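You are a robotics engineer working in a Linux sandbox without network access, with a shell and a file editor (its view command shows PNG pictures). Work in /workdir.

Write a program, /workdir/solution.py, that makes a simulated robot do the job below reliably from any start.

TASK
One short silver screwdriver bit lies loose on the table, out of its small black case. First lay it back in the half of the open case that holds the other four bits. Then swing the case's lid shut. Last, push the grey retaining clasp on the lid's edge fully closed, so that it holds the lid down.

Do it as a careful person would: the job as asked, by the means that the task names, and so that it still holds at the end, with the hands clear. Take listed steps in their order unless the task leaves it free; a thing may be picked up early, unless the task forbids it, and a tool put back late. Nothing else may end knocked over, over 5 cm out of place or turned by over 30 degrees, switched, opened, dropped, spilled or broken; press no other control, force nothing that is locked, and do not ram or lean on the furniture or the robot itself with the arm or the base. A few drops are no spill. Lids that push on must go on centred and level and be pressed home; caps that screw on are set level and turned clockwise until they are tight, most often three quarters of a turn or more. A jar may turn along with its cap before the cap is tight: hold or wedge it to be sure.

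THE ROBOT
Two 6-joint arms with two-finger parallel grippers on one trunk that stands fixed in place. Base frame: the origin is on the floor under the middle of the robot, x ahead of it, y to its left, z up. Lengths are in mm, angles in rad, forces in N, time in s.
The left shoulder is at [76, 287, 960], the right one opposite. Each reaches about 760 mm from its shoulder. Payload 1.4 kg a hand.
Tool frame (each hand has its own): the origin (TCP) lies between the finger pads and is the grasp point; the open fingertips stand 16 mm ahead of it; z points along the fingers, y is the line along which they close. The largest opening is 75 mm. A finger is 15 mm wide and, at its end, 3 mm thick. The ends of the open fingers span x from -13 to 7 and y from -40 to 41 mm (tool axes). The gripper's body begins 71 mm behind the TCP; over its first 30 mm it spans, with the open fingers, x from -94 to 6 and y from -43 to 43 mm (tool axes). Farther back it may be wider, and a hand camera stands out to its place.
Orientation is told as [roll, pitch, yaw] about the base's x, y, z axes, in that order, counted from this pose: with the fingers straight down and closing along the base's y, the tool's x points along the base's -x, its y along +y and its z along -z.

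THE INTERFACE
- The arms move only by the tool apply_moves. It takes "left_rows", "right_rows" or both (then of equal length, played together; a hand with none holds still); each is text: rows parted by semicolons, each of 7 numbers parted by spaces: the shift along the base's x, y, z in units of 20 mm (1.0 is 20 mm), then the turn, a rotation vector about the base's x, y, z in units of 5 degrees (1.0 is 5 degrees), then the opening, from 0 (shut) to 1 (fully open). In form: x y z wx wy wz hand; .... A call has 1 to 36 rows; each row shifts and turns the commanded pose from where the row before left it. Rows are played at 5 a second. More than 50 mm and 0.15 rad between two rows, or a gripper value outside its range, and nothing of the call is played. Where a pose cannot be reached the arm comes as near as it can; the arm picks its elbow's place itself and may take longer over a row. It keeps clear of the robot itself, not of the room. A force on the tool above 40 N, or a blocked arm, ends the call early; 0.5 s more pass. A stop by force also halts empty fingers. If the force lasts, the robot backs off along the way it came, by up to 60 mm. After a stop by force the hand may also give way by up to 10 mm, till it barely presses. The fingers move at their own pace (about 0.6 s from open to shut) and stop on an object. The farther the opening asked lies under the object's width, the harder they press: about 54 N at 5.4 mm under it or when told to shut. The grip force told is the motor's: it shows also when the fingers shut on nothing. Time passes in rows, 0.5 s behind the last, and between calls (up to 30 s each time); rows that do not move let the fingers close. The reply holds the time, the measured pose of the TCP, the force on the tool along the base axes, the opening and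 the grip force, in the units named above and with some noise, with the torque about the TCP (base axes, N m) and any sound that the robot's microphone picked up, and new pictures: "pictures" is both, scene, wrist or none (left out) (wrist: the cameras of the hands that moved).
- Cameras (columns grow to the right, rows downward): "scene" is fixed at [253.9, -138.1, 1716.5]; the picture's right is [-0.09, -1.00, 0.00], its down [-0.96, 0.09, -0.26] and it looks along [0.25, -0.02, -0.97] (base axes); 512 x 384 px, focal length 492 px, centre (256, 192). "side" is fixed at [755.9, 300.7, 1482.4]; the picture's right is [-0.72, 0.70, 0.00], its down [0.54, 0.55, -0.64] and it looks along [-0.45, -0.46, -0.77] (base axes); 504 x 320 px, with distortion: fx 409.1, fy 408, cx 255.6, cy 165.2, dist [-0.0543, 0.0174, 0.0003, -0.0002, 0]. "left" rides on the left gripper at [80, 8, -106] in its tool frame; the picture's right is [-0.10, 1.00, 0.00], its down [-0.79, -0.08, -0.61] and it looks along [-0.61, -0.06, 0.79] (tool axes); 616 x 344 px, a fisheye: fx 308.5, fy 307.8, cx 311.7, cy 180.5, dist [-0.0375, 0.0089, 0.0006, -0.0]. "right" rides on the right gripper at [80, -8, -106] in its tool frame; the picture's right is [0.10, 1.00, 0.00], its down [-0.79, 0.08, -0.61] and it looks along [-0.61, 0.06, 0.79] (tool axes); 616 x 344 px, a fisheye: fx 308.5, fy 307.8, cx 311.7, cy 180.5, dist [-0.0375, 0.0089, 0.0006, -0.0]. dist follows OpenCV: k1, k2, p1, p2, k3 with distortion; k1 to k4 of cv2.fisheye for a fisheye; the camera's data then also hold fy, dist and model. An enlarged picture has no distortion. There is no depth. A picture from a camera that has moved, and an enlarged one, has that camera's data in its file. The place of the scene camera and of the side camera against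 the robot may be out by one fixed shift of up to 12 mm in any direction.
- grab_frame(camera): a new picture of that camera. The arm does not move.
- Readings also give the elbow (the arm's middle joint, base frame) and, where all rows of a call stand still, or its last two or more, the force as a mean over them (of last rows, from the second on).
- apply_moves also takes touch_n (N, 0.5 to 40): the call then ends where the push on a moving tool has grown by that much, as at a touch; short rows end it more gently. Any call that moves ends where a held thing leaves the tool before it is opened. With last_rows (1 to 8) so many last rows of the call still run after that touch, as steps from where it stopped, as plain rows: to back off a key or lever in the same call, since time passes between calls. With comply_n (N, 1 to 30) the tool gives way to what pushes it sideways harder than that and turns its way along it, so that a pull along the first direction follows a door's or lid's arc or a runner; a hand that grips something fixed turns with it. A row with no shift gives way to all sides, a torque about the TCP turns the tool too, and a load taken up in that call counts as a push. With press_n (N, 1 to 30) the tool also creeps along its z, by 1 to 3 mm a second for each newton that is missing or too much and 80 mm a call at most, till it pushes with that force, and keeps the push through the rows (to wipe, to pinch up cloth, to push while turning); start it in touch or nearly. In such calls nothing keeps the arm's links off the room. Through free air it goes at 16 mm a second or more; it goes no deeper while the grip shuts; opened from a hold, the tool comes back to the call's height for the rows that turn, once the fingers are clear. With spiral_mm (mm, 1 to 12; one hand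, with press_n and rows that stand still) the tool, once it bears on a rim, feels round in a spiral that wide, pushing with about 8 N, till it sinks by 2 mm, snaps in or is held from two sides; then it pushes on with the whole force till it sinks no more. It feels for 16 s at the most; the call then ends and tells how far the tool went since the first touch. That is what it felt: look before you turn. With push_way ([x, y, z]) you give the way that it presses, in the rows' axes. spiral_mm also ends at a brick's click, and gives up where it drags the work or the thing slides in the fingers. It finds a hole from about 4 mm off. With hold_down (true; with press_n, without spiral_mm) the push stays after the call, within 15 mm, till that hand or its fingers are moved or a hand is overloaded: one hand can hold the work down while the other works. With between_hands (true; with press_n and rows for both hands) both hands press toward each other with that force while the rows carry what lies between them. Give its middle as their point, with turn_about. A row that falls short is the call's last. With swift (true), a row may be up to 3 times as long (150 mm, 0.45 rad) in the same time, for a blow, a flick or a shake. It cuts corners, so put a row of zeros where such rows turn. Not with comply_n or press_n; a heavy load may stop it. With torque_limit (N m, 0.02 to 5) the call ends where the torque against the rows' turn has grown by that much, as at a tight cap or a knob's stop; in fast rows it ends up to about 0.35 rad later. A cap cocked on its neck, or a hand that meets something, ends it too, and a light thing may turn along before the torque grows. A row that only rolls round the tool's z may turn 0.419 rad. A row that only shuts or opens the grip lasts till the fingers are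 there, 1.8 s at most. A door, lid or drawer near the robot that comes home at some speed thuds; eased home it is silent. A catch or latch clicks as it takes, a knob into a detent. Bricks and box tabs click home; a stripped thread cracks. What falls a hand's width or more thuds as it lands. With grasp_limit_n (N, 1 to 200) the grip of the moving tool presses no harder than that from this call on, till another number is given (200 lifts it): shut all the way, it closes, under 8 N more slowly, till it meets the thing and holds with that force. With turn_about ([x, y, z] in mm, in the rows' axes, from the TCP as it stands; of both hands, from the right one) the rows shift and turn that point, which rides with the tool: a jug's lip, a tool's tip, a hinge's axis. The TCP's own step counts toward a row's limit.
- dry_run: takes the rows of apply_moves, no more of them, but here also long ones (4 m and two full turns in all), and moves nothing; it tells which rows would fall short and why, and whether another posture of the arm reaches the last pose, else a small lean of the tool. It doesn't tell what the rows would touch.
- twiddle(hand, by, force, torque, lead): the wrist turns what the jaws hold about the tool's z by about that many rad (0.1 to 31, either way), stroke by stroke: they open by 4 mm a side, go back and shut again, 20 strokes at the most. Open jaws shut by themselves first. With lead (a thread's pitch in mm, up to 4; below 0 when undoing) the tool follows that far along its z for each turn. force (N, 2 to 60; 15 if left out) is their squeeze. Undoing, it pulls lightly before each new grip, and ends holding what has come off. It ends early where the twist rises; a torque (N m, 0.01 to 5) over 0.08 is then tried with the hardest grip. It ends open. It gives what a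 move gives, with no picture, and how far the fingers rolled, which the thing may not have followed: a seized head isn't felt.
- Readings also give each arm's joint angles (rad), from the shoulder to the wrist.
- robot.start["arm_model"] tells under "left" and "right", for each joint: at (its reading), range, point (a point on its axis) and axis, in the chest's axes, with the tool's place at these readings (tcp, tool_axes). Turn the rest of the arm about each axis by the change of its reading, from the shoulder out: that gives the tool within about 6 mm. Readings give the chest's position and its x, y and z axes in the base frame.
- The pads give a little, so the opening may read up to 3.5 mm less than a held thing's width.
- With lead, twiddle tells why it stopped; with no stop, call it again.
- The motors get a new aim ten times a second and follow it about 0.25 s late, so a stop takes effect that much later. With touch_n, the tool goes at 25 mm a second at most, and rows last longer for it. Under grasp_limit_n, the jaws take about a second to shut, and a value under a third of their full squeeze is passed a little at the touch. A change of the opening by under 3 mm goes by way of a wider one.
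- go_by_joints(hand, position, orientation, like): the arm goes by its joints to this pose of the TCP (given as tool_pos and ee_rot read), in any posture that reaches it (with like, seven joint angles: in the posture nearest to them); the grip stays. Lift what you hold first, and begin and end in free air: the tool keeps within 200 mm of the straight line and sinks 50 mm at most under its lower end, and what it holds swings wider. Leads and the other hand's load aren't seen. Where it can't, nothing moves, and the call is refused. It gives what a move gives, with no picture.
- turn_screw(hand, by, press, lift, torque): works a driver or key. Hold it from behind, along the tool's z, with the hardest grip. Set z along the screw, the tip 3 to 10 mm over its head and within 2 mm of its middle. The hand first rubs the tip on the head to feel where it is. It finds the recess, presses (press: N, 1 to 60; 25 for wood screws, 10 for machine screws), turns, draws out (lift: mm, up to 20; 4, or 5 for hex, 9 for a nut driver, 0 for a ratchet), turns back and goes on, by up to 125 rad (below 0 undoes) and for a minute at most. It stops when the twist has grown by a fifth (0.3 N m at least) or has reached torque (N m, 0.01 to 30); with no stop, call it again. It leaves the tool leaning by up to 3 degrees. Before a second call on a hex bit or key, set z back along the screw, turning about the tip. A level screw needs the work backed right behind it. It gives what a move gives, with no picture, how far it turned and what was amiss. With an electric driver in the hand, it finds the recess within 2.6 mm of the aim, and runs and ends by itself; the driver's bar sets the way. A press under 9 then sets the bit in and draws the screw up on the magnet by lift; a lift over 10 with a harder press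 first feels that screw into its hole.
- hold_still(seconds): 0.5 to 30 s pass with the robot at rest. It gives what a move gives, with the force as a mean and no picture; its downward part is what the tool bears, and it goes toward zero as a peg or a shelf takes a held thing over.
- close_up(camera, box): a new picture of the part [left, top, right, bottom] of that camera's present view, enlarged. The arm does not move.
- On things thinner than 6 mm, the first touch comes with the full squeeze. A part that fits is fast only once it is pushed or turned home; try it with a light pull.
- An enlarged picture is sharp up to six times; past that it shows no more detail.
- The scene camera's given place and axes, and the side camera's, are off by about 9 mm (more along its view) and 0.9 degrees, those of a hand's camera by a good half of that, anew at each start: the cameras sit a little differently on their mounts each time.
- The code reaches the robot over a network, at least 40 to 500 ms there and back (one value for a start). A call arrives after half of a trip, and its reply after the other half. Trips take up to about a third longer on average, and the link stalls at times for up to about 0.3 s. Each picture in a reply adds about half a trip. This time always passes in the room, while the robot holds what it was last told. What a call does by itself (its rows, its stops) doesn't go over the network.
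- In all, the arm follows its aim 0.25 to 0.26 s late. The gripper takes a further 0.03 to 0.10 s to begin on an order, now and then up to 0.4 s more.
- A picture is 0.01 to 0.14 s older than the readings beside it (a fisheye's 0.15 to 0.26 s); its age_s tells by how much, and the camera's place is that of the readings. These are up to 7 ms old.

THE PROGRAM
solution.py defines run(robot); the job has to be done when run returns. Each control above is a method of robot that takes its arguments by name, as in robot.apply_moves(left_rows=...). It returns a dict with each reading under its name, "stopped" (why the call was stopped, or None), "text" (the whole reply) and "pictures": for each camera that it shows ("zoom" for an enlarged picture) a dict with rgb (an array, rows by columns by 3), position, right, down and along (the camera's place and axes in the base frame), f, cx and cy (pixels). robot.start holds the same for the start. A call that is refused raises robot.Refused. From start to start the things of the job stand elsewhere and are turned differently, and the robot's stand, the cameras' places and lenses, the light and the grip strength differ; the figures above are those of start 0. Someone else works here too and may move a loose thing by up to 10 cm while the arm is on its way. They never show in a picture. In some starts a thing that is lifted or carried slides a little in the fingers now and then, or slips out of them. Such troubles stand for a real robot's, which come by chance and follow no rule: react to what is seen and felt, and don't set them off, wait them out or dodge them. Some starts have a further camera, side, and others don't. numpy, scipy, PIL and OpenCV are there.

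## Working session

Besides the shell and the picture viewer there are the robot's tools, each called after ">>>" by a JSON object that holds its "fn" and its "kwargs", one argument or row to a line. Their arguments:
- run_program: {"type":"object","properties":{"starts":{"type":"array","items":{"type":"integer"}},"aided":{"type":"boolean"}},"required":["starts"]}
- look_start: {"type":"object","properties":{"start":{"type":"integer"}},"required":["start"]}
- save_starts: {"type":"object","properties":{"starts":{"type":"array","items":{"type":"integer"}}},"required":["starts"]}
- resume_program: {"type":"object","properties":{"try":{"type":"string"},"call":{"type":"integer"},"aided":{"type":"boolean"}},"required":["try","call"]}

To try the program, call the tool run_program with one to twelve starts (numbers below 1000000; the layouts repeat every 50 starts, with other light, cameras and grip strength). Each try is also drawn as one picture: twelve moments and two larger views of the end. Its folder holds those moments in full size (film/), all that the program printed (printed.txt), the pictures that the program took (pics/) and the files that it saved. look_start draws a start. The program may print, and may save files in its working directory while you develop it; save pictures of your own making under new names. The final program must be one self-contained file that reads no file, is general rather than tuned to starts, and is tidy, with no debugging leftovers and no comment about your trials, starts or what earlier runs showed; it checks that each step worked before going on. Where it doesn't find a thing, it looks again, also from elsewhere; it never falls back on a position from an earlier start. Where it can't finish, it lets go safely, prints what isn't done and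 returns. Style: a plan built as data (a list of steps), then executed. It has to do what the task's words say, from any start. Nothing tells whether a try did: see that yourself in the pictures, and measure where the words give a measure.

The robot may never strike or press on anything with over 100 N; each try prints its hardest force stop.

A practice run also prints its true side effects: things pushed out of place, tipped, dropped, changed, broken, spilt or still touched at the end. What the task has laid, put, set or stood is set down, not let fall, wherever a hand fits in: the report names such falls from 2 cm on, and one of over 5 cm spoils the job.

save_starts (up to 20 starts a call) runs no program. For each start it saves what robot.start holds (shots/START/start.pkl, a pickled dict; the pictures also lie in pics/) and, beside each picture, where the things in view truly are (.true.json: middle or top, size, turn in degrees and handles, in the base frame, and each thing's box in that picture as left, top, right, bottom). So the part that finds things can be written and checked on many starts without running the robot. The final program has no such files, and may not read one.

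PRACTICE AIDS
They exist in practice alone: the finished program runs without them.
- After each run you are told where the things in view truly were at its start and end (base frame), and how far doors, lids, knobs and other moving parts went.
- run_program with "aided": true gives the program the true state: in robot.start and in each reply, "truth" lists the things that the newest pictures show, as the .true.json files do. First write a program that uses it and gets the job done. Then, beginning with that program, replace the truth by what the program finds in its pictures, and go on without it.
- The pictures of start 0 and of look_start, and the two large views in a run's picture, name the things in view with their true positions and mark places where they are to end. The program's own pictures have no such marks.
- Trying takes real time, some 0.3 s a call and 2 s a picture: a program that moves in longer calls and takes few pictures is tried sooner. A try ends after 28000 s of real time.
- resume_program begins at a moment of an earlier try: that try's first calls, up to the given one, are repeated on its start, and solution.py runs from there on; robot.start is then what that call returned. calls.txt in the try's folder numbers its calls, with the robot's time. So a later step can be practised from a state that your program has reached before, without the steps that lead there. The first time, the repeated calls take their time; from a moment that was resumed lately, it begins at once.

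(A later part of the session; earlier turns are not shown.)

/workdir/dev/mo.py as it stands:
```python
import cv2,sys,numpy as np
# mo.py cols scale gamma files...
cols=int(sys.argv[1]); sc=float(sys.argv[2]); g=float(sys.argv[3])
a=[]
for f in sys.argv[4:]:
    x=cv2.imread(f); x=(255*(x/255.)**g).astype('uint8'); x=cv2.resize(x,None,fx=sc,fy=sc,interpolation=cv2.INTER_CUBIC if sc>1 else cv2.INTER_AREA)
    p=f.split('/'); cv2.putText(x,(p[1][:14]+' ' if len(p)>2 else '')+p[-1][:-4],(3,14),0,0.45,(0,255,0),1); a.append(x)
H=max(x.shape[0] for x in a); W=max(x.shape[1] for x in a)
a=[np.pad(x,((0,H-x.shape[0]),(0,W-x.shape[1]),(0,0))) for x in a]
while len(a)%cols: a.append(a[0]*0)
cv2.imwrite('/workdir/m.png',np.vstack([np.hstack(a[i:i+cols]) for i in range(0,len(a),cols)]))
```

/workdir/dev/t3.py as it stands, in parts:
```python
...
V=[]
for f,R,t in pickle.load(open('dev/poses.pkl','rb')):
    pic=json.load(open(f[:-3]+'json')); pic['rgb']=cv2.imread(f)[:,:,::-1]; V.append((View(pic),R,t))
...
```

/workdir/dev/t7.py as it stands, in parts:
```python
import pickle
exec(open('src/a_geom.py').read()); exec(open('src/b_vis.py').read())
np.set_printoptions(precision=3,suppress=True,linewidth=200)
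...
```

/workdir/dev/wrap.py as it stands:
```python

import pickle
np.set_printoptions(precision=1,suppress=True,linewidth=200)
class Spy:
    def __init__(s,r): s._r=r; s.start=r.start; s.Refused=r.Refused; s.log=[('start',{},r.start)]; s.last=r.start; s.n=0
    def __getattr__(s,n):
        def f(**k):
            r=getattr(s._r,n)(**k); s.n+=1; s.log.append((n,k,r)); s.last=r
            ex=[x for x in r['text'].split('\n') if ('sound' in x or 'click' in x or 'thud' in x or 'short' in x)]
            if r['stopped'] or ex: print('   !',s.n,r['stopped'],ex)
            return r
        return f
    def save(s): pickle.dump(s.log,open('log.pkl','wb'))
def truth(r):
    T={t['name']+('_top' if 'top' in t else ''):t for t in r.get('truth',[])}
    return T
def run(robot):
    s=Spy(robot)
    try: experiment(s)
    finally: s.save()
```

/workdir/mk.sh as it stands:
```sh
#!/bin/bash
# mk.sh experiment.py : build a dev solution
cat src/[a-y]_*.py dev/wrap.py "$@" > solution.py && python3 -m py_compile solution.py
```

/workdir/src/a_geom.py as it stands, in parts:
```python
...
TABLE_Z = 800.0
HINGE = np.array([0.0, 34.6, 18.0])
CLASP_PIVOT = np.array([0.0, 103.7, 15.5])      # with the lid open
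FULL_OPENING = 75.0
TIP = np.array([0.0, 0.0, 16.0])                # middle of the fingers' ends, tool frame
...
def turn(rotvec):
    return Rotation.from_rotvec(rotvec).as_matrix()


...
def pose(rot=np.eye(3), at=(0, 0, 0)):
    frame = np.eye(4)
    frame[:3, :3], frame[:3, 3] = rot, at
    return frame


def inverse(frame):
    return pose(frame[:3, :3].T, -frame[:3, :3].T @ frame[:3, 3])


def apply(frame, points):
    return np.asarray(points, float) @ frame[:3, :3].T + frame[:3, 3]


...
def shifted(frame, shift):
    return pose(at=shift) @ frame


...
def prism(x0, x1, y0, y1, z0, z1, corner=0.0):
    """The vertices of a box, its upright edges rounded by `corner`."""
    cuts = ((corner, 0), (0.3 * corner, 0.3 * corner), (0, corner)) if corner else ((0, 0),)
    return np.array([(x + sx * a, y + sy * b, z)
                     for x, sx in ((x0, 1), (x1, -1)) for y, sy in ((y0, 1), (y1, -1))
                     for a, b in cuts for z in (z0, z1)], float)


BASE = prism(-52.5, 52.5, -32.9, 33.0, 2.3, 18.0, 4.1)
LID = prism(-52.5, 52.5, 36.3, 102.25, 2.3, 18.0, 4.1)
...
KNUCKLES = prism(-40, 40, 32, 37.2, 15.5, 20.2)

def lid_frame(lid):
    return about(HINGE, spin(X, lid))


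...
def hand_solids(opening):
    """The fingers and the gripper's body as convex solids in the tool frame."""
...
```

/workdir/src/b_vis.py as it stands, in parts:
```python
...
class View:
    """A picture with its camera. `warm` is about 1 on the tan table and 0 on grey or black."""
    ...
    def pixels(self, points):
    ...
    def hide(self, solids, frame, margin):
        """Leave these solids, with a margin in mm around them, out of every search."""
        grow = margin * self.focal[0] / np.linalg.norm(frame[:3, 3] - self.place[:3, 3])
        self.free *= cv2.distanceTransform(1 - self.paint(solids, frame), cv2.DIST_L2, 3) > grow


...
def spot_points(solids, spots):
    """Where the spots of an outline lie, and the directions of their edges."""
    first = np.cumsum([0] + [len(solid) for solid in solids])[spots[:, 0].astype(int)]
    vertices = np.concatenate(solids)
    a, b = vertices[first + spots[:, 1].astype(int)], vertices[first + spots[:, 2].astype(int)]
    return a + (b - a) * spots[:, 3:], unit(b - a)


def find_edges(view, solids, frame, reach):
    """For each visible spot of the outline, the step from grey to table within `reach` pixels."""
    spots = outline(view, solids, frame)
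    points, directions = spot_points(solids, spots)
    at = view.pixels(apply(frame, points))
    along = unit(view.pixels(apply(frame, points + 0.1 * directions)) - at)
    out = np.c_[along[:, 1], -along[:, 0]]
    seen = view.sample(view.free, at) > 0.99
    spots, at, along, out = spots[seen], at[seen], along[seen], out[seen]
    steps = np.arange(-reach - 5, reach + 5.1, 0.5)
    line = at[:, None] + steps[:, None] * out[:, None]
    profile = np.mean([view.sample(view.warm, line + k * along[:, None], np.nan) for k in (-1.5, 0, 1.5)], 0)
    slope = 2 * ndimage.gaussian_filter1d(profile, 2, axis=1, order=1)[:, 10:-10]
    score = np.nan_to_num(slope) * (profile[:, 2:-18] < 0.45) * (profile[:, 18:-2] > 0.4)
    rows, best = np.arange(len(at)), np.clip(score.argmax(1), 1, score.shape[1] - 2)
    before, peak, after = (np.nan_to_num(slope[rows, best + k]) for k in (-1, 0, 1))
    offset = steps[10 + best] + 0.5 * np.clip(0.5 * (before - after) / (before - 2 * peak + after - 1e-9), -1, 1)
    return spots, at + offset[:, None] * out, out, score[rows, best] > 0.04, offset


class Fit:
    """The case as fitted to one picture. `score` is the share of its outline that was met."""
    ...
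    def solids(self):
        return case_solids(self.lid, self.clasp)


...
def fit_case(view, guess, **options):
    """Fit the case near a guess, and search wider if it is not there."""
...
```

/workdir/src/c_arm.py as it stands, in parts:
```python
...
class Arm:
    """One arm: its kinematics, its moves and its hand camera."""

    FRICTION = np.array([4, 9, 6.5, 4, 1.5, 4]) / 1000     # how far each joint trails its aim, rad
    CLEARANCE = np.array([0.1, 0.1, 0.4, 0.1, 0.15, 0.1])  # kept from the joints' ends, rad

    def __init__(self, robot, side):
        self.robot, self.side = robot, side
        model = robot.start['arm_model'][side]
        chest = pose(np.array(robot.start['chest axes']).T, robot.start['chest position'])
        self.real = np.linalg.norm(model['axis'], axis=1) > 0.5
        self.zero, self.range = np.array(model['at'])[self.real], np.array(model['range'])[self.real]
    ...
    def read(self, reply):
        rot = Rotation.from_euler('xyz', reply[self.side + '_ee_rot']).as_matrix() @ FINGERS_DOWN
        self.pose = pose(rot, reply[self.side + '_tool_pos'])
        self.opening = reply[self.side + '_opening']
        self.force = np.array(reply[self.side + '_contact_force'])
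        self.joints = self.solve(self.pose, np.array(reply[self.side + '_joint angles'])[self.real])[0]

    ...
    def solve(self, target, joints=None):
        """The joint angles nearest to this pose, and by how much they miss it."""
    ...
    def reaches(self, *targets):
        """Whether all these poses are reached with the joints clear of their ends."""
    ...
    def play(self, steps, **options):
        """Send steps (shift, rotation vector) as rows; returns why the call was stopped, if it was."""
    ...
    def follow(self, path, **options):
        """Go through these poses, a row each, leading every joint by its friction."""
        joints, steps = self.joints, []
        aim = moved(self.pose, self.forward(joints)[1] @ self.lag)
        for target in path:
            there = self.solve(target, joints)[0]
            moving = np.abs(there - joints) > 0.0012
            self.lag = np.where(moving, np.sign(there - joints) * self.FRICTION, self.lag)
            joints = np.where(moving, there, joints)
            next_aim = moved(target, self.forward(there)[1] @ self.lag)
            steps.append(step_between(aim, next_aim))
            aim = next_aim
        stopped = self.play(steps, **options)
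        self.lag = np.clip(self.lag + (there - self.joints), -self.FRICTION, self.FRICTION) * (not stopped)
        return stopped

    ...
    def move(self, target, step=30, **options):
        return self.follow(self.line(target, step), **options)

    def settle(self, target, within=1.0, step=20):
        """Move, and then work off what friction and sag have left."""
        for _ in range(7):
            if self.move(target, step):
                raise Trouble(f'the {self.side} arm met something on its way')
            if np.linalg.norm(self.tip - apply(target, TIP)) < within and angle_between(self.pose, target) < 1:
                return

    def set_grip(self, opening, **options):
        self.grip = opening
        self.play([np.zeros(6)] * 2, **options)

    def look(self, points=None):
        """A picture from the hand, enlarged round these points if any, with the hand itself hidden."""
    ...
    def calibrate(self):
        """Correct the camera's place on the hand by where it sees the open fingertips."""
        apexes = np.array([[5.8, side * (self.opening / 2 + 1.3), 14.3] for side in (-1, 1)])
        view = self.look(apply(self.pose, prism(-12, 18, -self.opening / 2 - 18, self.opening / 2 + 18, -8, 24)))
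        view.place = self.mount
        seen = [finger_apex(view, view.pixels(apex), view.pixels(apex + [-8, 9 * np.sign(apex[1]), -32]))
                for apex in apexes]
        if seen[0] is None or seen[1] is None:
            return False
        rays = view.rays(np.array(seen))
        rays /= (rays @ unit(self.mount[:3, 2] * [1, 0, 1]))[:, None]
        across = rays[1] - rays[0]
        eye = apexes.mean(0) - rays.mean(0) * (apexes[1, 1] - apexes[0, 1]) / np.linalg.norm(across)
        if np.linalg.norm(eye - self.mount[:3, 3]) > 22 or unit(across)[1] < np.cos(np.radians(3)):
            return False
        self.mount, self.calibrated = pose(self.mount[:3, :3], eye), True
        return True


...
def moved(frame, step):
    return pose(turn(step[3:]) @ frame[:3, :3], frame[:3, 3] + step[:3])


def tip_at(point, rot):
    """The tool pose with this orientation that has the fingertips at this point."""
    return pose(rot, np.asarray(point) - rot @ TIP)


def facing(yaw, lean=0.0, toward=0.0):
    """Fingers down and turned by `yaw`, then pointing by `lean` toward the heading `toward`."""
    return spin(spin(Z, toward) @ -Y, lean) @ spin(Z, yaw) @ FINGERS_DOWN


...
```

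```bash
cd /workdir; cat > dev/ld.py <<'E'
import pickle,glob,sys
for f in sorted(glob.glob('/workdir/src/[a-y]_*.py')): exec(open(f).read())
np.set_printoptions(precision=1,suppress=True,linewidth=200)
class Fake:
    def __init__(s,st): s.start=st
def load(run): return pickle.load(open(glob.glob(f'/workdir/runs/{run}*/log.pkl')[0],'rb'))
E
cat > dev/t8.py <<'E'
exec(open('dev/ld.py').read())
for run in ('009_start4','009_start17'):
    L=load(run); A=Arm(Fake(L[0][2]),'right'); aim=A.pose.copy(); qa=A.joints; n=0
    for name,k,r in L[1:]:
        if 'right_rows' in k:
            for row in k['right_rows'].split(';'):
                x=np.array(row.split(),float); aim=moved(aim,np.r_[x[:3]*20,np.radians(x[3:6]*5)])
            q0=A.joints; A.read(r); q1=A.solve(aim,A.joints)[0]; n+=1
            if 4<n<22: print('cmd',np.round((q1-qa)[:4]*1000).astype(int),'dq',np.round((A.joints-q0)[:4]*1000).astype(int),'lag',np.round((q1-A.joints)*1000).astype(int),round(A.joints[2],2))
            qa=q1
    print()
E
python3 dev/t8.py; python3 dev/mo.py 3 0.8 0.7 $(ls runs/009_start*/pics/*zoom.png | sed -n '2,4p;6,8p')
```

```text
cmd [  0 -18  13  -1] dq [ 1  0 -1  3] lag [ 1 -5  6  1 -9  1] 1.39
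cmd [-1 -1  7 -7] dq [-2  0  9 -5] lag [ 2 -6  4 -1 -3  3] 1.39
cmd [  5 -29  28 -42] dq [  5 -15  23 -32] lag [  2 -20   9 -12  -6   2] 1.42
cmd [  0 -14   3  -9] dq [  1 -20  12 -15] lag [  1 -14   0  -5  -5   1] 1.43
cmd [ -1  18 -13   8] dq [-1  1  0 -2] lag [  1   3 -13   4  -1  -2] 1.43
cmd [-13   0  21 -13] dq [ -8   0   9 -10] lag [-4  4 -1  1  1  0] 1.44
cmd [  8   1 -13   8] dq [ 5  0 -2  6] lag [ -1   5 -12   3   0   6] 1.44
cmd [-8  1  0 -1] dq [ -5   1 -10   8] lag [-4  5 -2 -5 -1  6] 1.43
cmd [ 19  67 -81  12] dq [ 12  60 -73   2] lag [  3  13 -10   5   3   6] 1.35
cmd [ 1  8 13  3] dq [3 5 0 2] lag [ 1 16  4  6  1  5] 1.35
cmd [-8  2  3  1] dq [-6  5  7  2] lag [-1 13 -1  5  3  3] 1.36
cmd [   9 -119  149  -55] dq [  6 -84 134 -33] lag [  2 -22  14 -18   3   0] 1.49
cmd [ -8 -19   9 -15] dq [ -4 -28  19 -26] lag [ -2 -13   5  -7   2   4] 1.51
cmd [  8  18 -13  11] dq [ 4  2 -3  5] lag [ 2  3 -5 -1 -1 -2] 1.51
cmd [  1  37 -45  15] dq [  1  23 -34   1] lag [  1  16 -16  13  -1   6] 1.48
cmd [  0  13 -11  14] dq [  0  18 -18  21] lag [ 1 11 -9  5  1  6] 1.46
cmd [ -1 -18  13  -8] dq [ 1 -2  0  3] lag [-1 -5  4 -6  0  3] 1.46

cmd [ 0 -6  8 -2] dq [ 0 -2  9 -5] lag [  4 -14   6  -6   1  -5] 1.79
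cmd [ 0 -3 -1  8] dq [-2 -3  0  2] lag [  5 -14   5  -1   5  -3] 1.79
cmd [  7 -22  24 -49] dq [  9 -24  29 -48] lag [  4 -12   0  -1  -7  -6] 1.82
cmd [ -1  18 -13   8] dq [ 1 -1  1  0] lag [  2   6 -14   7  -7  -4] 1.82
cmd [-7  3 -9  8] dq [-3  1 -2  2] lag [ -1   9 -21  13  -3   4] 1.82
cmd [ -7   0  18 -12] dq [-7  1  0  1] lag [-2  9 -3  0 -2 -5] 1.82
cmd [ 1  0  5 -5] dq [ 0  0  0 -1] lag [-1  8  2 -4 -1 -6] 1.82
cmd [ 1  0  5 -4] dq [ 0  0  5 -5] lag [ 0  8  3 -4  0 -6] 1.83
cmd [ 23  61 -68  -6] dq [ 20  56 -48 -10] lag [  2  13 -17   0   0   2] 1.78
cmd [-8  4 -7  8] dq [-3  5 -8 -1] lag [ -2  12 -16   9   1   3] 1.77
cmd [ 1 -1  1  6] dq [-1  0 -1  5] lag [  0  12 -14  11   2   1] 1.77
cmd [  -6 -109  124  -27] dq [ -3 -84 102  -7] lag [ -4 -13   8  -9   0   0] 1.87
cmd [ -1  -8  11 -11] dq [  0  -8  11 -11] lag [ -5 -13   8 -10   0   2] 1.88
cmd [-1  0  0 -1] dq [ -2  -4   9 -10] lag [-4 -9 -2  0 -1 -5] 1.89
cmd [ 12  46 -42  10] dq [  5  22 -27   3] lag [  3  15 -17   7   0   2] 1.86
cmd [  0  11 -12   7] dq [ 1 10 -8  4] lag [  2  16 -21  11   1   0] 1.86
cmd [-1  1 -4  3] dq [ -4  10 -21  12] lag [ 5  6 -4  1  4 -1] 1.84
```

View /workdir/m.png

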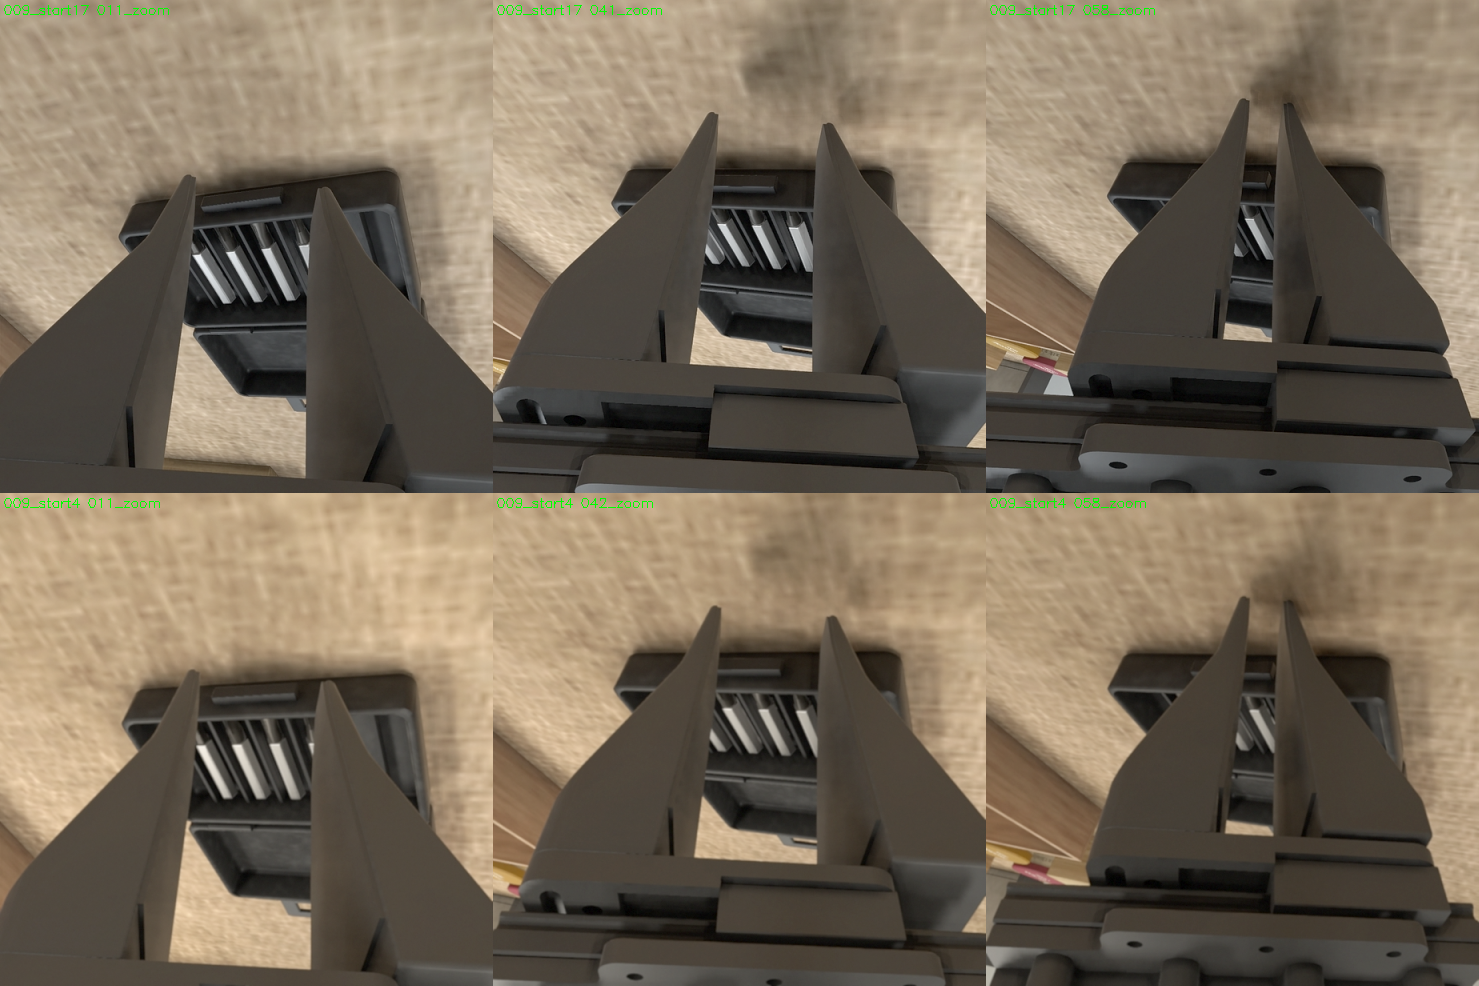

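```bash
cd /workdir
python3 - <<'E'
s=open('src/c_arm.py').read()
s=s.replace("np.array([4, 9, 6.5, 4, 1.5, 4]) / 1000 ","np.array([3, 12, 9.5, 6, 1.5, 4]) / 1000")
s=s.replace("""            self.lag = np.where(moving, np.sign(there - joints) * self.FRICTION, self.lag)
""","""            way = np.sign(there - joints)
            lead = np.maximum(self.FRICTION, 0.5 * (self.FRICTION + way * self.lag))
            self.lag = np.where(moving, way * lead, self.lag)
""")
s=s.replace("np.clip(self.lag + (there - self.joints), -self.FRICTION, self.FRICTION) * (not stopped)","np.clip(self.lag + there - self.joints, -1.7 * self.FRICTION, 1.7 * self.FRICTION) * (not stopped)")
s=s.replace("moving = np.abs(there - joints) > 0.0012","moving = np.abs(there - joints) > 0.0015")
open('src/c_arm.py','w').write(s)
E
cat > dev/e5.py <<'E'
def experiment(robot):
    A=Arm(robot,'right'); B=Arm(robot,'left'); c=np.array(truth(robot.start)['bit case_top']['top'])*[1,1,0]+[0,0,800]
    B.move(tip_at([330,300,950],facing(0)))
    A.grip=55; A.move(tip_at([380,-300,880],facing(0,10,0))); m=A.mount.copy(); A.set_grip(55); print('cal',A.calibrate(),A.mount[:3,3]-m[:3,3])
    A.grip=0
    fit=Fit(pose(at=c),0,0); R=facing(0,10,35); p=np.array([20,-65,50.]); 
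    A.settle(fit.frame@tip_at(p,R))
    def see():
        v=A.look(apply(fit.frame,prism(-65,65,-50,135,0,20))); f=fit_case(v,fit); T=inverse(f.frame)@A.pose
        print('fit %.2f %d'%(f.score,f.count),'tip in case',apply(T,TIP),'up in tool %.2f %.2f'%tuple(T[2,:2]),A.force); return f
    fit=see(); rng=np.random.default_rng(0); E=[]
    for i in range(14):
        t=fit.frame@tip_at(p+rng.normal(size=3)*(8 if i%2 else 3),R); e=[]
        for k in range(3): A.move(t); e.append(np.linalg.norm(A.tip-apply(t,TIP)))
        E.append(e)
    print(np.mean(E,0),np.max(E,0))
    for lean,tow in ((0,0),(15,0),(30,0),(45,0),(20,90),(20,-90),(10,180)):
        R=facing(0,lean,tow); t=tip_at([10,-70,20],R)
        if not A.reaches(fit.frame@t): print('no',lean,tow); continue
        A.move(fit.frame@t); A.move(fit.frame@t); A.play([np.r_[0,0,-7,0,0,0]]*4+[np.zeros(6)]); fit=see()
        A.play([np.r_[0,0,20,0,0,0]]*2)
E
./mk.sh dev/e5.py
```

```text
(no output)
```

>>> {"fn": "run_program", "kwargs": {
  "starts": [7,17],
  "aided": true
}}

```text
start 7: the program ran to its end; ended at 81 s after 73 calls; force stops 0; side effects: none; picture: runs/010_start7/film.png
truly, at the start (base frame, mm): narrow slotted bit middle [410.0, -292.0, 803.0], turned -160.0 degrees; bit case top [450.0, -50.0, 803.0], turned -90.0 degrees; bit case lid middle [450.0, 19.0, 805.0], turned to -0.0 degrees (shut 180.0, open 0.0); bit case clasp middle [450.0, 64.0, 815.0], turned to -0.0 degrees (shut 90.0, open 0.0); small cross-head bit middle [435.0, -50.0, 807.0], turned -90.0 degrees; wide slotted bit middle [450.0, -50.0, 807.0], turned -90.0 degrees; bit case middle [450.0, -52.0, 809.0], turned -90.0 degrees; large cross-head bit middle [465.0, -50.0, 807.0], turned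 -90.0 degrees; hex bit middle [480.0, -50.0, 807.0], turned -90.0 degrees; guitar tone knob middle [620.0, -333.0, 853.0], turned to 150.0 degrees (shut 0.0, open 300.0); guitar volume knob middle [648.0, -349.0, 853.0], turned to 0.0 degrees (shut 0.0, open 300.0)
truly, at the end (base frame, mm): narrow slotted bit middle [410.0, -292.0, 803.0], turned -160.0 degrees; bit case top [450.0, -50.0, 803.0], turned -90.0 degrees; bit case lid middle [450.0, 19.0, 805.0], turned to -0.0 degrees (shut 180.0, open 0.0); bit case clasp middle [450.0, 64.0, 815.0], turned to -0.0 degrees (shut 90.0, open 0.0); bit case middle [450.0, -52.0, 809.0], turned -90.0 degrees; large cross-head bit middle [465.0, -50.0, 807.0], turned -90.0 degrees; wide slotted bit middle [450.0, -50.0, 807.0], turned -90.0 degrees; hex bit middle [480.0, -50.0, 807.0], turned -90.0 degrees; small cross-head bit middle [435.0, -50.0, 807.0], turned -90.0 degrees; guitar tone knob middle [620.0, -333.0, 853.0], turned to 150.0 degrees (shut 0.0, open 300.0); guitar volume knob middle [648.0, -349.0, 853.0], turned to 0.0 degrees (shut 0.0, open 300.0); hex key middle [731.0, -21.0, 806.0], turned -90.0 degrees; sanding block middle [580.0, 410.0, 815.0], turned -10.0 degrees; pickup selector switch middle [677.0, -363.0, 858.0], turned to -28.0 degrees (shut -28.0, open 28.0); ash test board middle [640.0, 270.0, 821.0], turned 0.0 degrees; parts tray middle [772.0, 24.0, 820.0], turned -93.0 degrees
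truly, parts that move: bit case lid turns from 180 (shut) to 0 (open) degrees: -0 at the start, -0 to -0 on the way, -0 at the end; bit case clasp turns from 90 (shut) to 0 (open) degrees: -0 at the start, -0 to -0 on the way, -0 at the end; guitar tone knob turns from 0 (shut) to 300 (open) degrees: 150 at the start, 150 to 150 on the way, 150 at the end; guitar volume knob turns from 0 (shut) to 300 (open) degrees: 0 at the start, 0 to 0 on the way, 0 at the end; pickup selector switch turns from -28 (shut) to 28 (open) degrees: -28 at the start, -28 to -28 on the way, -28 at the end
cal True [ 1.4 -2.5 -9.8]
fit 0.92 293 tip in case [ 19.4 -67.6  51.6] up in tool -0.16 0.04 [-8.4 -4.  -0.8]
[2.3 2.2 1.9] [3.9 5.2 4.3]
fit 0.81 244 tip in case [ 14.3 -66.4   3.3] up in tool -0.01 0.00 [-0.1 -0.3  4.1]
fit 0.96 282 tip in case [ 12.6 -69.2   4. ] up in tool -0.28 0.02 [2.1 0.7 3.5]
fit 0.82 240 tip in case [ 14.5 -69.8   5.2] up in tool -0.52 0.02 [-0.3 -0.9  1.8]
fit 0.89 181 tip in case [ 12.9 -68.6   6.8] up in tool -0.72 0.02 [-0.7 -0.4  3.4]
fit 0.84 184 tip in case [ 12.8 -68.3   3.1] up in tool -0.02 0.33 [-2.5 -1.4  5.2]
no 20 -90
no 10 180

start 17: the program ran to its end; ended at 94 s after 79 calls; force stops 0; side effects: none; picture: runs/010_start17/film.png
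truly, at the start (base frame, mm): narrow slotted bit middle [331.0, -110.0, 803.0], turned -125.0 degrees; bit case top [450.0, -50.0, 803.0], turned -90.0 degrees; bit case lid middle [450.0, 19.0, 805.0], turned to -0.0 degrees (shut 180.0, open 0.0); bit case clasp middle [450.0, 64.0, 815.0], turned to -0.0 degrees (shut 90.0, open 0.0); small cross-head bit middle [435.0, -50.0, 807.0], turned -90.0 degrees; wide slotted bit middle [450.0, -50.0, 807.0], turned -90.0 degrees; bit case middle [450.0, -52.0, 809.0], turned -90.0 degrees; large cross-head bit middle [465.0, -50.0, 807.0], turned -90.0 degrees; hex bit middle [480.0, -50.0, 807.0], turned -90.0 degrees; ash test board middle [640.0, 270.0, 821.0], turned 0.0 degrees; sanding block middle [580.0, 410.0, 815.0], turned -10.0 degrees
truly, at the end (base frame, mm): narrow slotted bit middle [331.0, -110.0, 803.0], turned -125.0 degrees; bit case top [450.0, -50.0, 803.0], turned -90.0 degrees; bit case lid middle [450.0, 19.0, 805.0], turned to -0.0 degrees (shut 180.0, open 0.0); bit case clasp middle [450.0, 64.0, 815.0], turned to -0.0 degrees (shut 90.0, open 0.0); bit case middle [450.0, -52.0, 809.0], turned -90.0 degrees; large cross-head bit middle [465.0, -50.0, 807.0], turned -90.0 degrees; wide slotted bit middle [450.0, -50.0, 807.0], turned -90.0 degrees; hex bit middle [480.0, -50.0, 807.0], turned -90.0 degrees; small cross-head bit middle [435.0, -50.0, 807.0], turned -90.0 degrees; guitar tone knob middle [620.0, -333.0, 853.0], turned to 150.0 degrees (shut 0.0, open 300.0); hex key middle [731.0, -21.0, 806.0], turned -90.0 degrees; guitar volume knob middle [648.0, -349.0, 853.0], turned to 0.0 degrees (shut 0.0, open 300.0); sanding block middle [580.0, 410.0, 815.0], turned -10.0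 degrees; pickup selector switch middle [678.0, -363.0, 858.0], turned to -28.0 degrees (shut -28.0, open 28.0); parts tray middle [772.0, 24.0, 820.0], turned -93.0 degrees; ash test board middle [640.0, 270.0, 821.0], turned 0.0 degrees
truly, parts that move: bit case lid turns from 180 (shut) to 0 (open) degrees: -0 at the start, -0 to -0 on the way, -0 at the end; bit case clasp turns from 90 (shut) to 0 (open) degrees: -0 at the start, -0 to -0 on the way, -0 at the end; guitar tone knob turns from 0 (shut) to 300 (open) degrees: 150 at the start, 150 to 150 on the way, 150 at the end; guitar volume knob turns from 0 (shut) to 300 (open) degrees: 0 at the start, 0 to 0 on the way, 0 at the end; pickup selector switch turns from -28 (shut) to 28 (open) degrees: -28 at the start, -28 to -28 on the way, -28 at the end
cal True [-9.2 -0.7  3.9]
fit 0.77 267 tip in case [ 17.6 -69.2  52. ] up in tool -0.11 0.08 [-10.   -4.7  -0.5]
[2.8 1.5 1.9] [6.4 3.9 5.4]
fit 0.87 282 tip in case [ 12.  -69.1   2.8] up in tool -0.01 -0.00 [6.1 2.4 6.3]
fit 0.93 290 tip in case [ 12.7 -69.6   3.7] up in tool -0.28 0.03 [-1.1 -0.4  3.5]
fit 0.73 221 tip in case [ 14.2 -68.3   5.2] up in tool -0.52 0.03 [-0.1 -0.8  4.5]
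fit 0.83 164 tip in case [ 13.7 -67.    6.5] up in tool -0.73 0.03 [-0.9 -0.3  4.6]
fit 0.77 179 tip in case [ 13.8 -65.2   4.3] up in tool -0.02 0.29 [-0.5  0.2  2.2]
fit 0.88 257 tip in case [ 13.5 -71.7   3.7] up in tool -0.06 -0.34 [4.7 2.7 5.6]
no 10 180
```

```bash
cd /workdir; sed -i 's/\[5.8, side \* (self.opening \/ 2 + 1.3), 14.3\]/[6.0, side * (self.opening \/ 2 + 1.3), 12.3]/' src/c_arm.py; cat >> dev/ld.py <<'E'
def overlay(v,f,sc=1.0,txt=''):
    im=(255*(v.rgb[:,:,::-1]/255)**.65).astype('uint8').copy(); im[v.free<.5]=(im[v.free<.5]*[1.25,.9,.9]).clip(0,255)
    im=cv2.resize(im,None,fx=sc,fy=sc)
    if f is not None:
        spots,edges,out,found,off=find_edges(v,f.solids(),f.frame,3); at=edges-off[:,None]*out
        for p,a,o in zip(at,found,off): cv2.circle(im,tuple(np.round((p+.5)*sc-.5).astype(int)),1,(0,255,0) if a and abs(o)<1.2 else (0,255,255) if a else (0,0,255),-1)
        txt+=' %.2f %d lid %.0f cl %.0f'%(f.score,f.count,f.lid,f.clasp)
    cv2.putText(im,txt,(4,16),0,.5,(255,0,0),2); return im
def sheet(ims,cols=3):
    H=max(x.shape[0] for x in ims); W=max(x.shape[1] for x in ims); a=[np.pad(x,((0,H-x.shape[0]),(0,W-x.shape[1]),(0,0))) for x in ims]
    while len(a)%cols: a.append(a[0]*0)
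    cv2.imwrite('/workdir/m.png',np.vstack([np.hstack(a[i:i+cols]) for i in range(0,len(a),cols)]))
E
cat > dev/t9.py <<'E'
exec(open('dev/ld.py').read())
L=load('010_start17'); A=Arm(Fake(L[0][2]),'right'); A.mount[:3,3]+=[-9,-0.7,1.9]; ims=[]; f=Fit(pose(at=[450,-50,800]),0,0)
import time
for name,k,r in L[1:]:
    if 'right_tool_pos' in r: A.read(r)
    if name=='close_up' and A.opening<5:
        v=View(r['pictures']['zoom'],A.pose@A.mount); v.hide(hand_solids(A.opening),A.pose,2.5); t=time.time(); f=fit_case(v,f); print(time.time()-t); ims.append(overlay(v,f))
sheet([ims[i] for i in (0,3,5)])
E
python3 dev/t9.py
```

```text
0.3711211681365967
0.09392809867858887
0.08227324485778809
0.37745070457458496
0.3255007266998291
0.32289958000183105
0.09835672378540039
```

View /workdir/m.png

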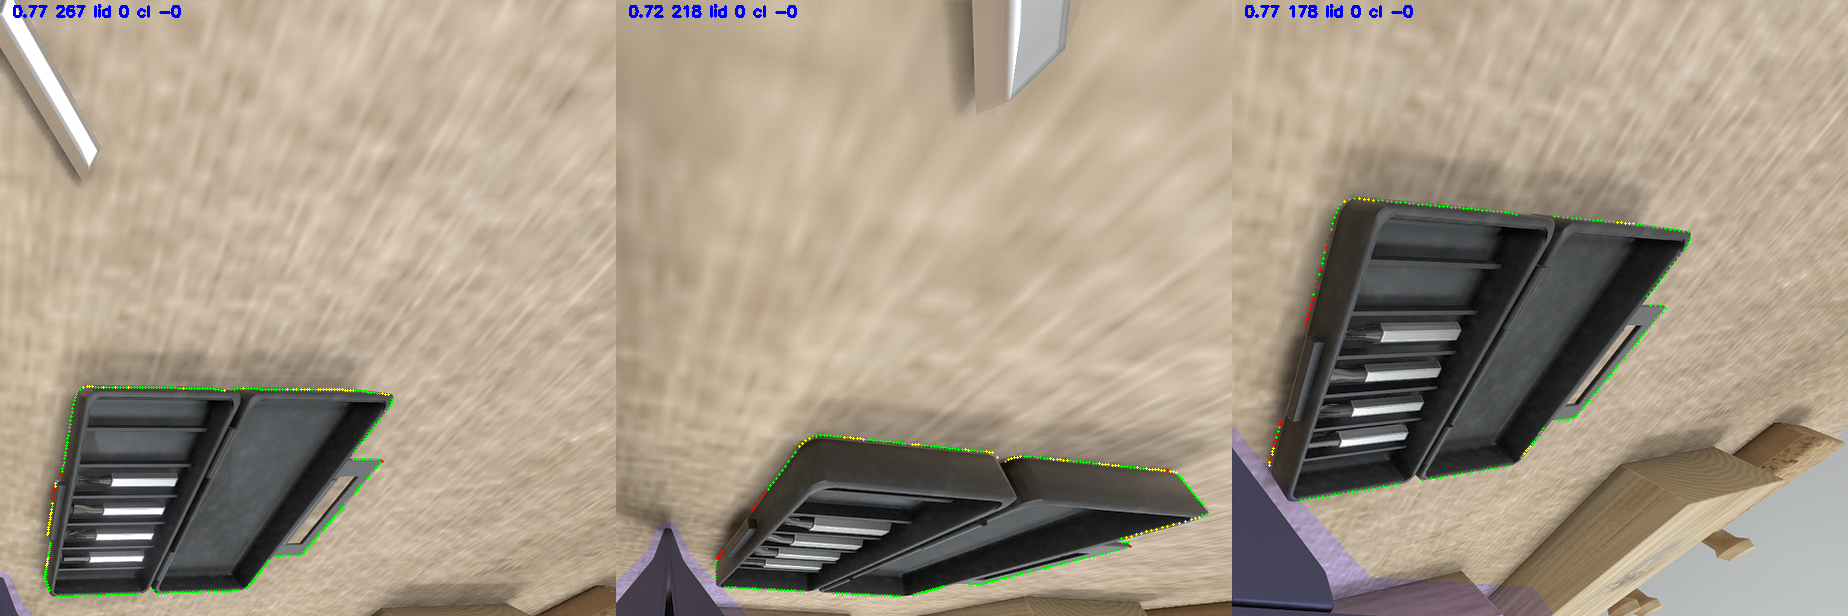

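```bash
cd /workdir; python3 - <<'E'
s=open('src/b_vis.py').read()
s=s.replace("""    score = np.nan_to_num(slope) * (profile[:, 2:-18] < 0.45) * (profile[:, 18:-2] > 0.4)
""","""    inside, outside = profile[:, 2:-18], profile[:, 18:-2]
    score = np.nan_to_num(slope) * (inside < 0.45) * (outside > np.maximum(0.22, 1.6 * inside))
""").replace("score[rows, best] > 0.04","score[rows, best] > 0.025")
open('src/b_vis.py','w').write(s)
E
cat > dev/ba2.py <<'E'
exec(open('dev/ld.py').read())
import json
np.set_printoptions(precision=2)
V=[]
for f,R,t in pickle.load(open('dev/poses.pkl','rb')):
    pic=json.load(open(f[:-3]+'json')); pic['rgb']=cv2.imread(f)[:,:,::-1]; V.append([View(pic,np.eye(4)),pose(R,t)])
for run,sh in (('010_start17',[-9,-0.7,1.9]),('010_start7',[1.6,-2.5,-11.8])):
  L=load(run); A=Arm(Fake(L[0][2]),'right'); A.mount[:3,3]+=sh; f=Fit(pose(at=[450,-50,800]),0,0)
  for name,k,r in L[1:]:
    if 'right_tool_pos' in r: A.read(r)
    if name=='close_up' and A.opening<5:
        v=View(r['pictures']['zoom'],A.pose@A.mount); v.hide(hand_solids(A.opening),A.pose,2.5); f=fit_case(v,f); V.append([v,f.frame,A.pose])
names='L W0 W1 H zb ib zt it c l0 l1 cw c1 cz0 cz1 kw k1 kz0 kz1 z0'.split()
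P0=np.array([52.5,-33,33,17.6,2,2,0.7,0.7,4.1,36.3,102.25,27,123.4,14.5,16,15,-36.9,7.6,12,0])
def half(d,y0,y1):
    L=d['L']; a,b=d['ib'],d['it']
    return np.r_[prism(-L,L,y0,y1,d['z0']+d['zb'],d['H']-d['zt'],d['c']),prism(-L+a,L-a,y0+a,y1-a,d['z0'],d['z0'],d['c']-a*.5)[::2],prism(-L+b,L-b,y0+b,y1-b,d['H'],d['H'],d['c']-b*.5)[::2]]
def solids(P):
    d=dict(zip(names,P))
    return [half(d,d['W0'],d['W1']),half(d,d['l0'],d['l1']),prism(-d['cw'],d['cw'],102.5,d['c1'],d['cz0'],d['cz1']),prism(-d['kw'],d['kw'],d['k1'],-32,d['kz0'],d['kz1']),KNUCKLES]
P=P0.astype(float); w=np.full(len(P),1.); w[[names.index(k) for k in ('L','H','W1')]]=[100,100,10]
for it in range(3):
    S=solids(P); M=[find_edges(z[0],S,z[1],4) for z in V]
    def res(x):
        S=solids(x[:len(P)]); o=[(x[:len(P)]-P0)*w]
        for i,(z,(sp,e,n,ok,_)) in enumerate(zip(V,M)):
            y=x[len(P)+6*i:][:6]; o.append(((z[0].pixels(apply(z[1]@pose(turn(y[:3]),y[3:]),spot_points(S,sp[ok])[0]))-e[ok])*n[ok]).sum(1))
        return np.concatenate(o)
    r=least_squares(res,np.r_[P,np.zeros(6*len(V))],loss='cauchy',f_scale=.7,x_scale='jac',max_nfev=12); P=r.x[:len(P)]
    for i,z in enumerate(V): y=r.x[len(P)+6*i:][:6]; z[1]=z[1]@pose(turn(y[:3]),y[3:])
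    print(dict(zip(names,P.round(2).tolist())),np.median(np.abs(r.fun)),(np.abs(r.fun)<1).mean())
for z in V:
    if len(z)>2: T=inverse(z[1])@z[2]; print(apply(T,TIP)[2].round(1),T[2,:2])
E
time python3 dev/ba2.py
```

```text
{'L': 52.5, 'W0': -32.95, 'W1': 32.99, 'H': 17.53, 'zb': 1.76, 'ib': 1.53, 'zt': -0.07, 'it': -0.07, 'c': 4.04, 'l0': 36.36, 'l1': 102.31, 'cw': 27.01, 'c1': 123.5, 'cz0': 14.23, 'cz1': 15.75, 'kw': 15.4, 'k1': -36.95, 'kz0': 9.42, 'kz1': 11.84, 'z0': -0.18} 0.112933564346945 0.9060372219700409
{'L': 52.5, 'W0': -32.94, 'W1': 32.98, 'H': 17.52, 'zb': 1.74, 'ib': 1.59, 'zt': -0.08, 'it': -0.06, 'c': 4.08, 'l0': 36.41, 'l1': 102.28, 'cw': 27.01, 'c1': 123.5, 'cz0': 14.22, 'cz1': 15.76, 'kw': 15.36, 'k1': -36.98, 'kz0': 9.2, 'kz1': 11.68, 'z0': -0.15} 0.102792026018763 0.9130101258054618
{'L': 52.5, 'W0': -32.71, 'W1': 32.99, 'H': 18.85, 'zb': 1.56, 'ib': 1.47, 'zt': -0.33, 'it': -0.27, 'c': 3.98, 'l0': 36.81, 'l1': 102.45, 'cw': 27.03, 'c1': 123.85, 'cz0': 15.61, 'cz1': 17.27, 'kw': 16.19, 'k1': -37.24, 'kz0': 14.32, 'kz1': 11.84, 'z0': 1.07} 0.10371260372952618 0.921181512090603
51.3 [-0.11  0.08]
2.1 [-0.01 -0.  ]
3.2 [-0.28  0.03]
4.4 [-0.52  0.03]
5.9 [-0.74  0.03]
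3.4 [-0.01  0.3 ]
2.9 [-0.06 -0.34]
51.2 [-0.16  0.04]
2.6 [-0.01  0.  ]
3.6 [-0.28  0.02]
4.7 [-0.53  0.02]
5.9 [-0.73  0.02]
2.6 [-0.02  0.33]
real	0m18.624s
user	0m23.481s
sys	0m1.163s
```

```bash
cd /workdir; python3 - <<'E'
s=open('src/a_geom.py').read()
a=s.index('BASE = prism'); b=s.index('def lid_frame')
s=s[:a]+'''def shell(y0, y1):
    """One half of the case, with its chamfered foot."""
    return np.r_[prism(-52.5, 52.5, y0, y1, 1.7, 17.6, 4.1), prism(-50.9, 50.9, y0 + 1.6, y1 - 1.6, 0, 0, 3.3)[::2]]


BASE, LID = shell(-33.0, 33.0), shell(36.3, 102.3)
CLASP = prism(-27, 27, 102.5, 123.5, 14.2, 15.8)
CATCH = prism(-15, 15, -37, -32, 8, 11.7)
KNUCKLES = prism(-40, 40, 32, 37.2, 15.5, 20)


'''+s[b:]
s=s.replace("[0.0, 34.6, 18.0]","[0.0, 34.6, 17.7]").replace("[0.0, 103.7, 15.5]","[0.0, 103.5, 15.0]")
open('src/a_geom.py','w').write(s)
E
sed -i 's/1.3), 12.3\]/1.3), 11.6]/' src/c_arm.py
cat >> dev/wrap.py <<'E'
def tr(robot,tag=''):
    T=truth(robot.grab_frame(camera='side'))
    if 'bit case lid' not in T: T=truth(robot.grab_frame(camera='scene'))
    g=lambda n,k:T.get(n,{}).get(k)
    print('  TRUE',tag,'lid',g('bit case lid','now'),'clasp',g('bit case clasp','now'),'case',g('bit case_top','top'),g('bit case_top','yaw'),g('bit case','tilt'))
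E
cat > dev/e6.py <<'E'
def experiment(robot):
    A=Arm(robot,'right'); B=Arm(robot,'left'); c=np.array(truth(robot.start)['bit case_top']['top'])*[1,1,0]+[0,0,800]
    A.move(tip_at([330,-400,950],facing(0)))
    B.grip=55; B.move(tip_at([380,250,880],facing(0,10,0))); m=B.mount.copy(); B.set_grip(55); print('cal',B.calibrate(),B.mount[:3,3]-m[:3,3])
    fit=Fit(pose(at=c),0,0); R=facing(0,50,-90); B.grip=60
    off=np.array([0,30.,0]); k=1 if (R@off)[2]<0 else -1
    def at(p): return fit.frame@tip_at(np.array(p)-R@(k*off),R)
    def see(**o):
        v=B.look(apply(fit.frame,prism(-65,65,-50,135,0,40))); f=fit_case(v,fit,**o); T=inverse(f.frame)@B.pose
        print('fit %.2f %d'%(f.score,f.count),f.lid,f.clasp,'finger in case',apply(T,TIP+k*off)); return f
    print(B.reaches(at([0,140,40]),at([0,110,5]),at([0,0,80])))
    B.settle(at([0,140,40])); fit=see()
    B.settle(at([0,135,7])); fit=see()
    B.settle(at([0,109,6]),step=6); see(); tr(robot)
    p0=np.array([0,109,6.])
    for th in (10,20,30,45):
        B.move(at(apply(lid_frame(th),p0)),step=5); tr(robot,th)
    B.look(apply(fit.frame,prism(-65,65,-50,135,0,80)))
    B.move(shifted(B.pose,[0,35,-10]),step=5); tr(robot,'back')
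E
./mk.sh dev/e6.py
```

```text
(no output)
```

>>> {"fn": "run_program", "kwargs": {
  "starts": [4],
  "aided": true
}}

```text
start 4: the program ran to its end; ended at 35 s after 37 calls; force stops 0; side effects: none; picture: runs/011_start4/film.png
truly, at the start (base frame, mm): narrow slotted bit middle [518.0, -181.0, 803.0], turned 147.0 degrees; bit case top [500.0, 0.0, 803.0], turned -90.0 degrees; bit case lid middle [500.0, 69.0, 805.0], turned to -0.0 degrees (shut 180.0, open 0.0); bit case clasp middle [500.0, 114.0, 815.0], turned to -0.0 degrees (shut 90.0, open 0.0); small cross-head bit middle [485.0, 0.0, 807.0], turned -90.0 degrees; wide slotted bit middle [500.0, 0.0, 807.0], turned -90.0 degrees; bit case middle [500.0, -2.0, 809.0], turned -90.0 degrees; large cross-head bit middle [515.0, 0.0, 807.0], turned -90.0 degrees; hex bit middle [530.0, 0.0, 807.0], turned -90.0 degrees
truly, at the end (base frame, mm): narrow slotted bit middle [518.0, -181.0, 803.0], turned 147.0 degrees; bit case top [501.0, -4.0, 803.0], turned -91.0 degrees; bit case lid middle [502.0, 65.0, 805.0], turned to -0.0 degrees (shut 180.0, open 0.0); bit case clasp middle [503.0, 110.0, 817.0], turned to 10.4 degrees (shut 90.0, open 0.0); small cross-head bit middle [486.0, -4.0, 807.0], turned -91.0 degrees; wide slotted bit middle [501.0, -4.0, 807.0], turned -91.0 degrees; large cross-head bit middle [516.0, -4.0, 807.0], turned -91.0 degrees; hex bit middle [531.0, -5.0, 807.0], turned -91.0 degrees; bit case middle [501.0, -6.0, 809.0], turned -91.0 degrees; ash test board middle [690.0, 320.0, 821.0], turned 0.0 degrees; hex key middle [781.0, 29.0, 806.0], turned -90.0 degrees; parts tray middle [822.0, 74.0, 820.0], turned -93.0 degrees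; sanding block middle [630.0, 460.0, 815.0], turned -10.0 degrees; guitar tone knob middle [670.0, -283.0, 853.0], turned to 150.0 degrees (shut 0.0, open 300.0); guitar volume knob middle [698.0, -299.0, 853.0], turned to 0.0 degrees (shut 0.0, open 300.0); pickup selector switch middle [727.0, -313.0, 858.0], turned to -28.0 degrees (shut -28.0, open 28.0)
truly, parts that move: bit case lid turns from 180 (shut) to 0 (open) degrees: -0 at the start, -0 to 37.7 on the way, -0 at the end; bit case clasp turns from 90 (shut) to 0 (open) degrees: -0 at the start, -0 to 10.4 on the way, 10.4 at the end; guitar tone knob turns from 0 (shut) to 300 (open) degrees: 150 at the start, 150 to 150 on the way, 150 at the end; guitar volume knob turns from 0 (shut) to 300 (open) degrees: 0 at the start, 0 to 0 on the way, 0 at the end; pickup selector switch turns from -28 (shut) to 28 (open) degrees: -28 at the start, -28 to -28 on the way, -28 at the end
cal True [-0.5 -6.1  4.4]
True
fit 0.86 212 0.0002184059624862167 0.0001604683855074233 finger in case [ -6.1 140.4  42.5]
fit 0.82 198 0.0001484464952417467 0.00013957478299685879 finger in case [ -0.8 136.7   5.8]
fit 0.78 163 0.00037311006911200655 0.00022626231493964242 finger in case [ -6.2 110.8   3.8]
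  TRUE  lid -0.0 clasp 2.4 case [501.0, -4.0, 803.0] -91.0 0
  TRUE 10 lid 6.6 clasp 2.8 case [501.0, -4.0, 803.0] -91.0 0
  TRUE 20 lid 14.4 clasp 5.2 case [501.0, -4.0, 803.0] -91.0 0
  TRUE 30 lid 22.5 clasp 6.7 case [501.0, -4.0, 803.0] -91.0 0
  TRUE 45 lid 37.7 clasp 7.2 case [501.0, -4.0, 803.0] -91.0 0
  TRUE back lid -0.0 clasp 10.4 case [501.0, -4.0, 803.0] -91.0 0
```

```bash
cd /workdir; d=$(ls -d runs/* | tail -1); python3 dev/mo.py 4 0.75 0.7 $(ls $d/pics/*.png | grep -v 000_ | tail -11)
```

```text
(no output)
```

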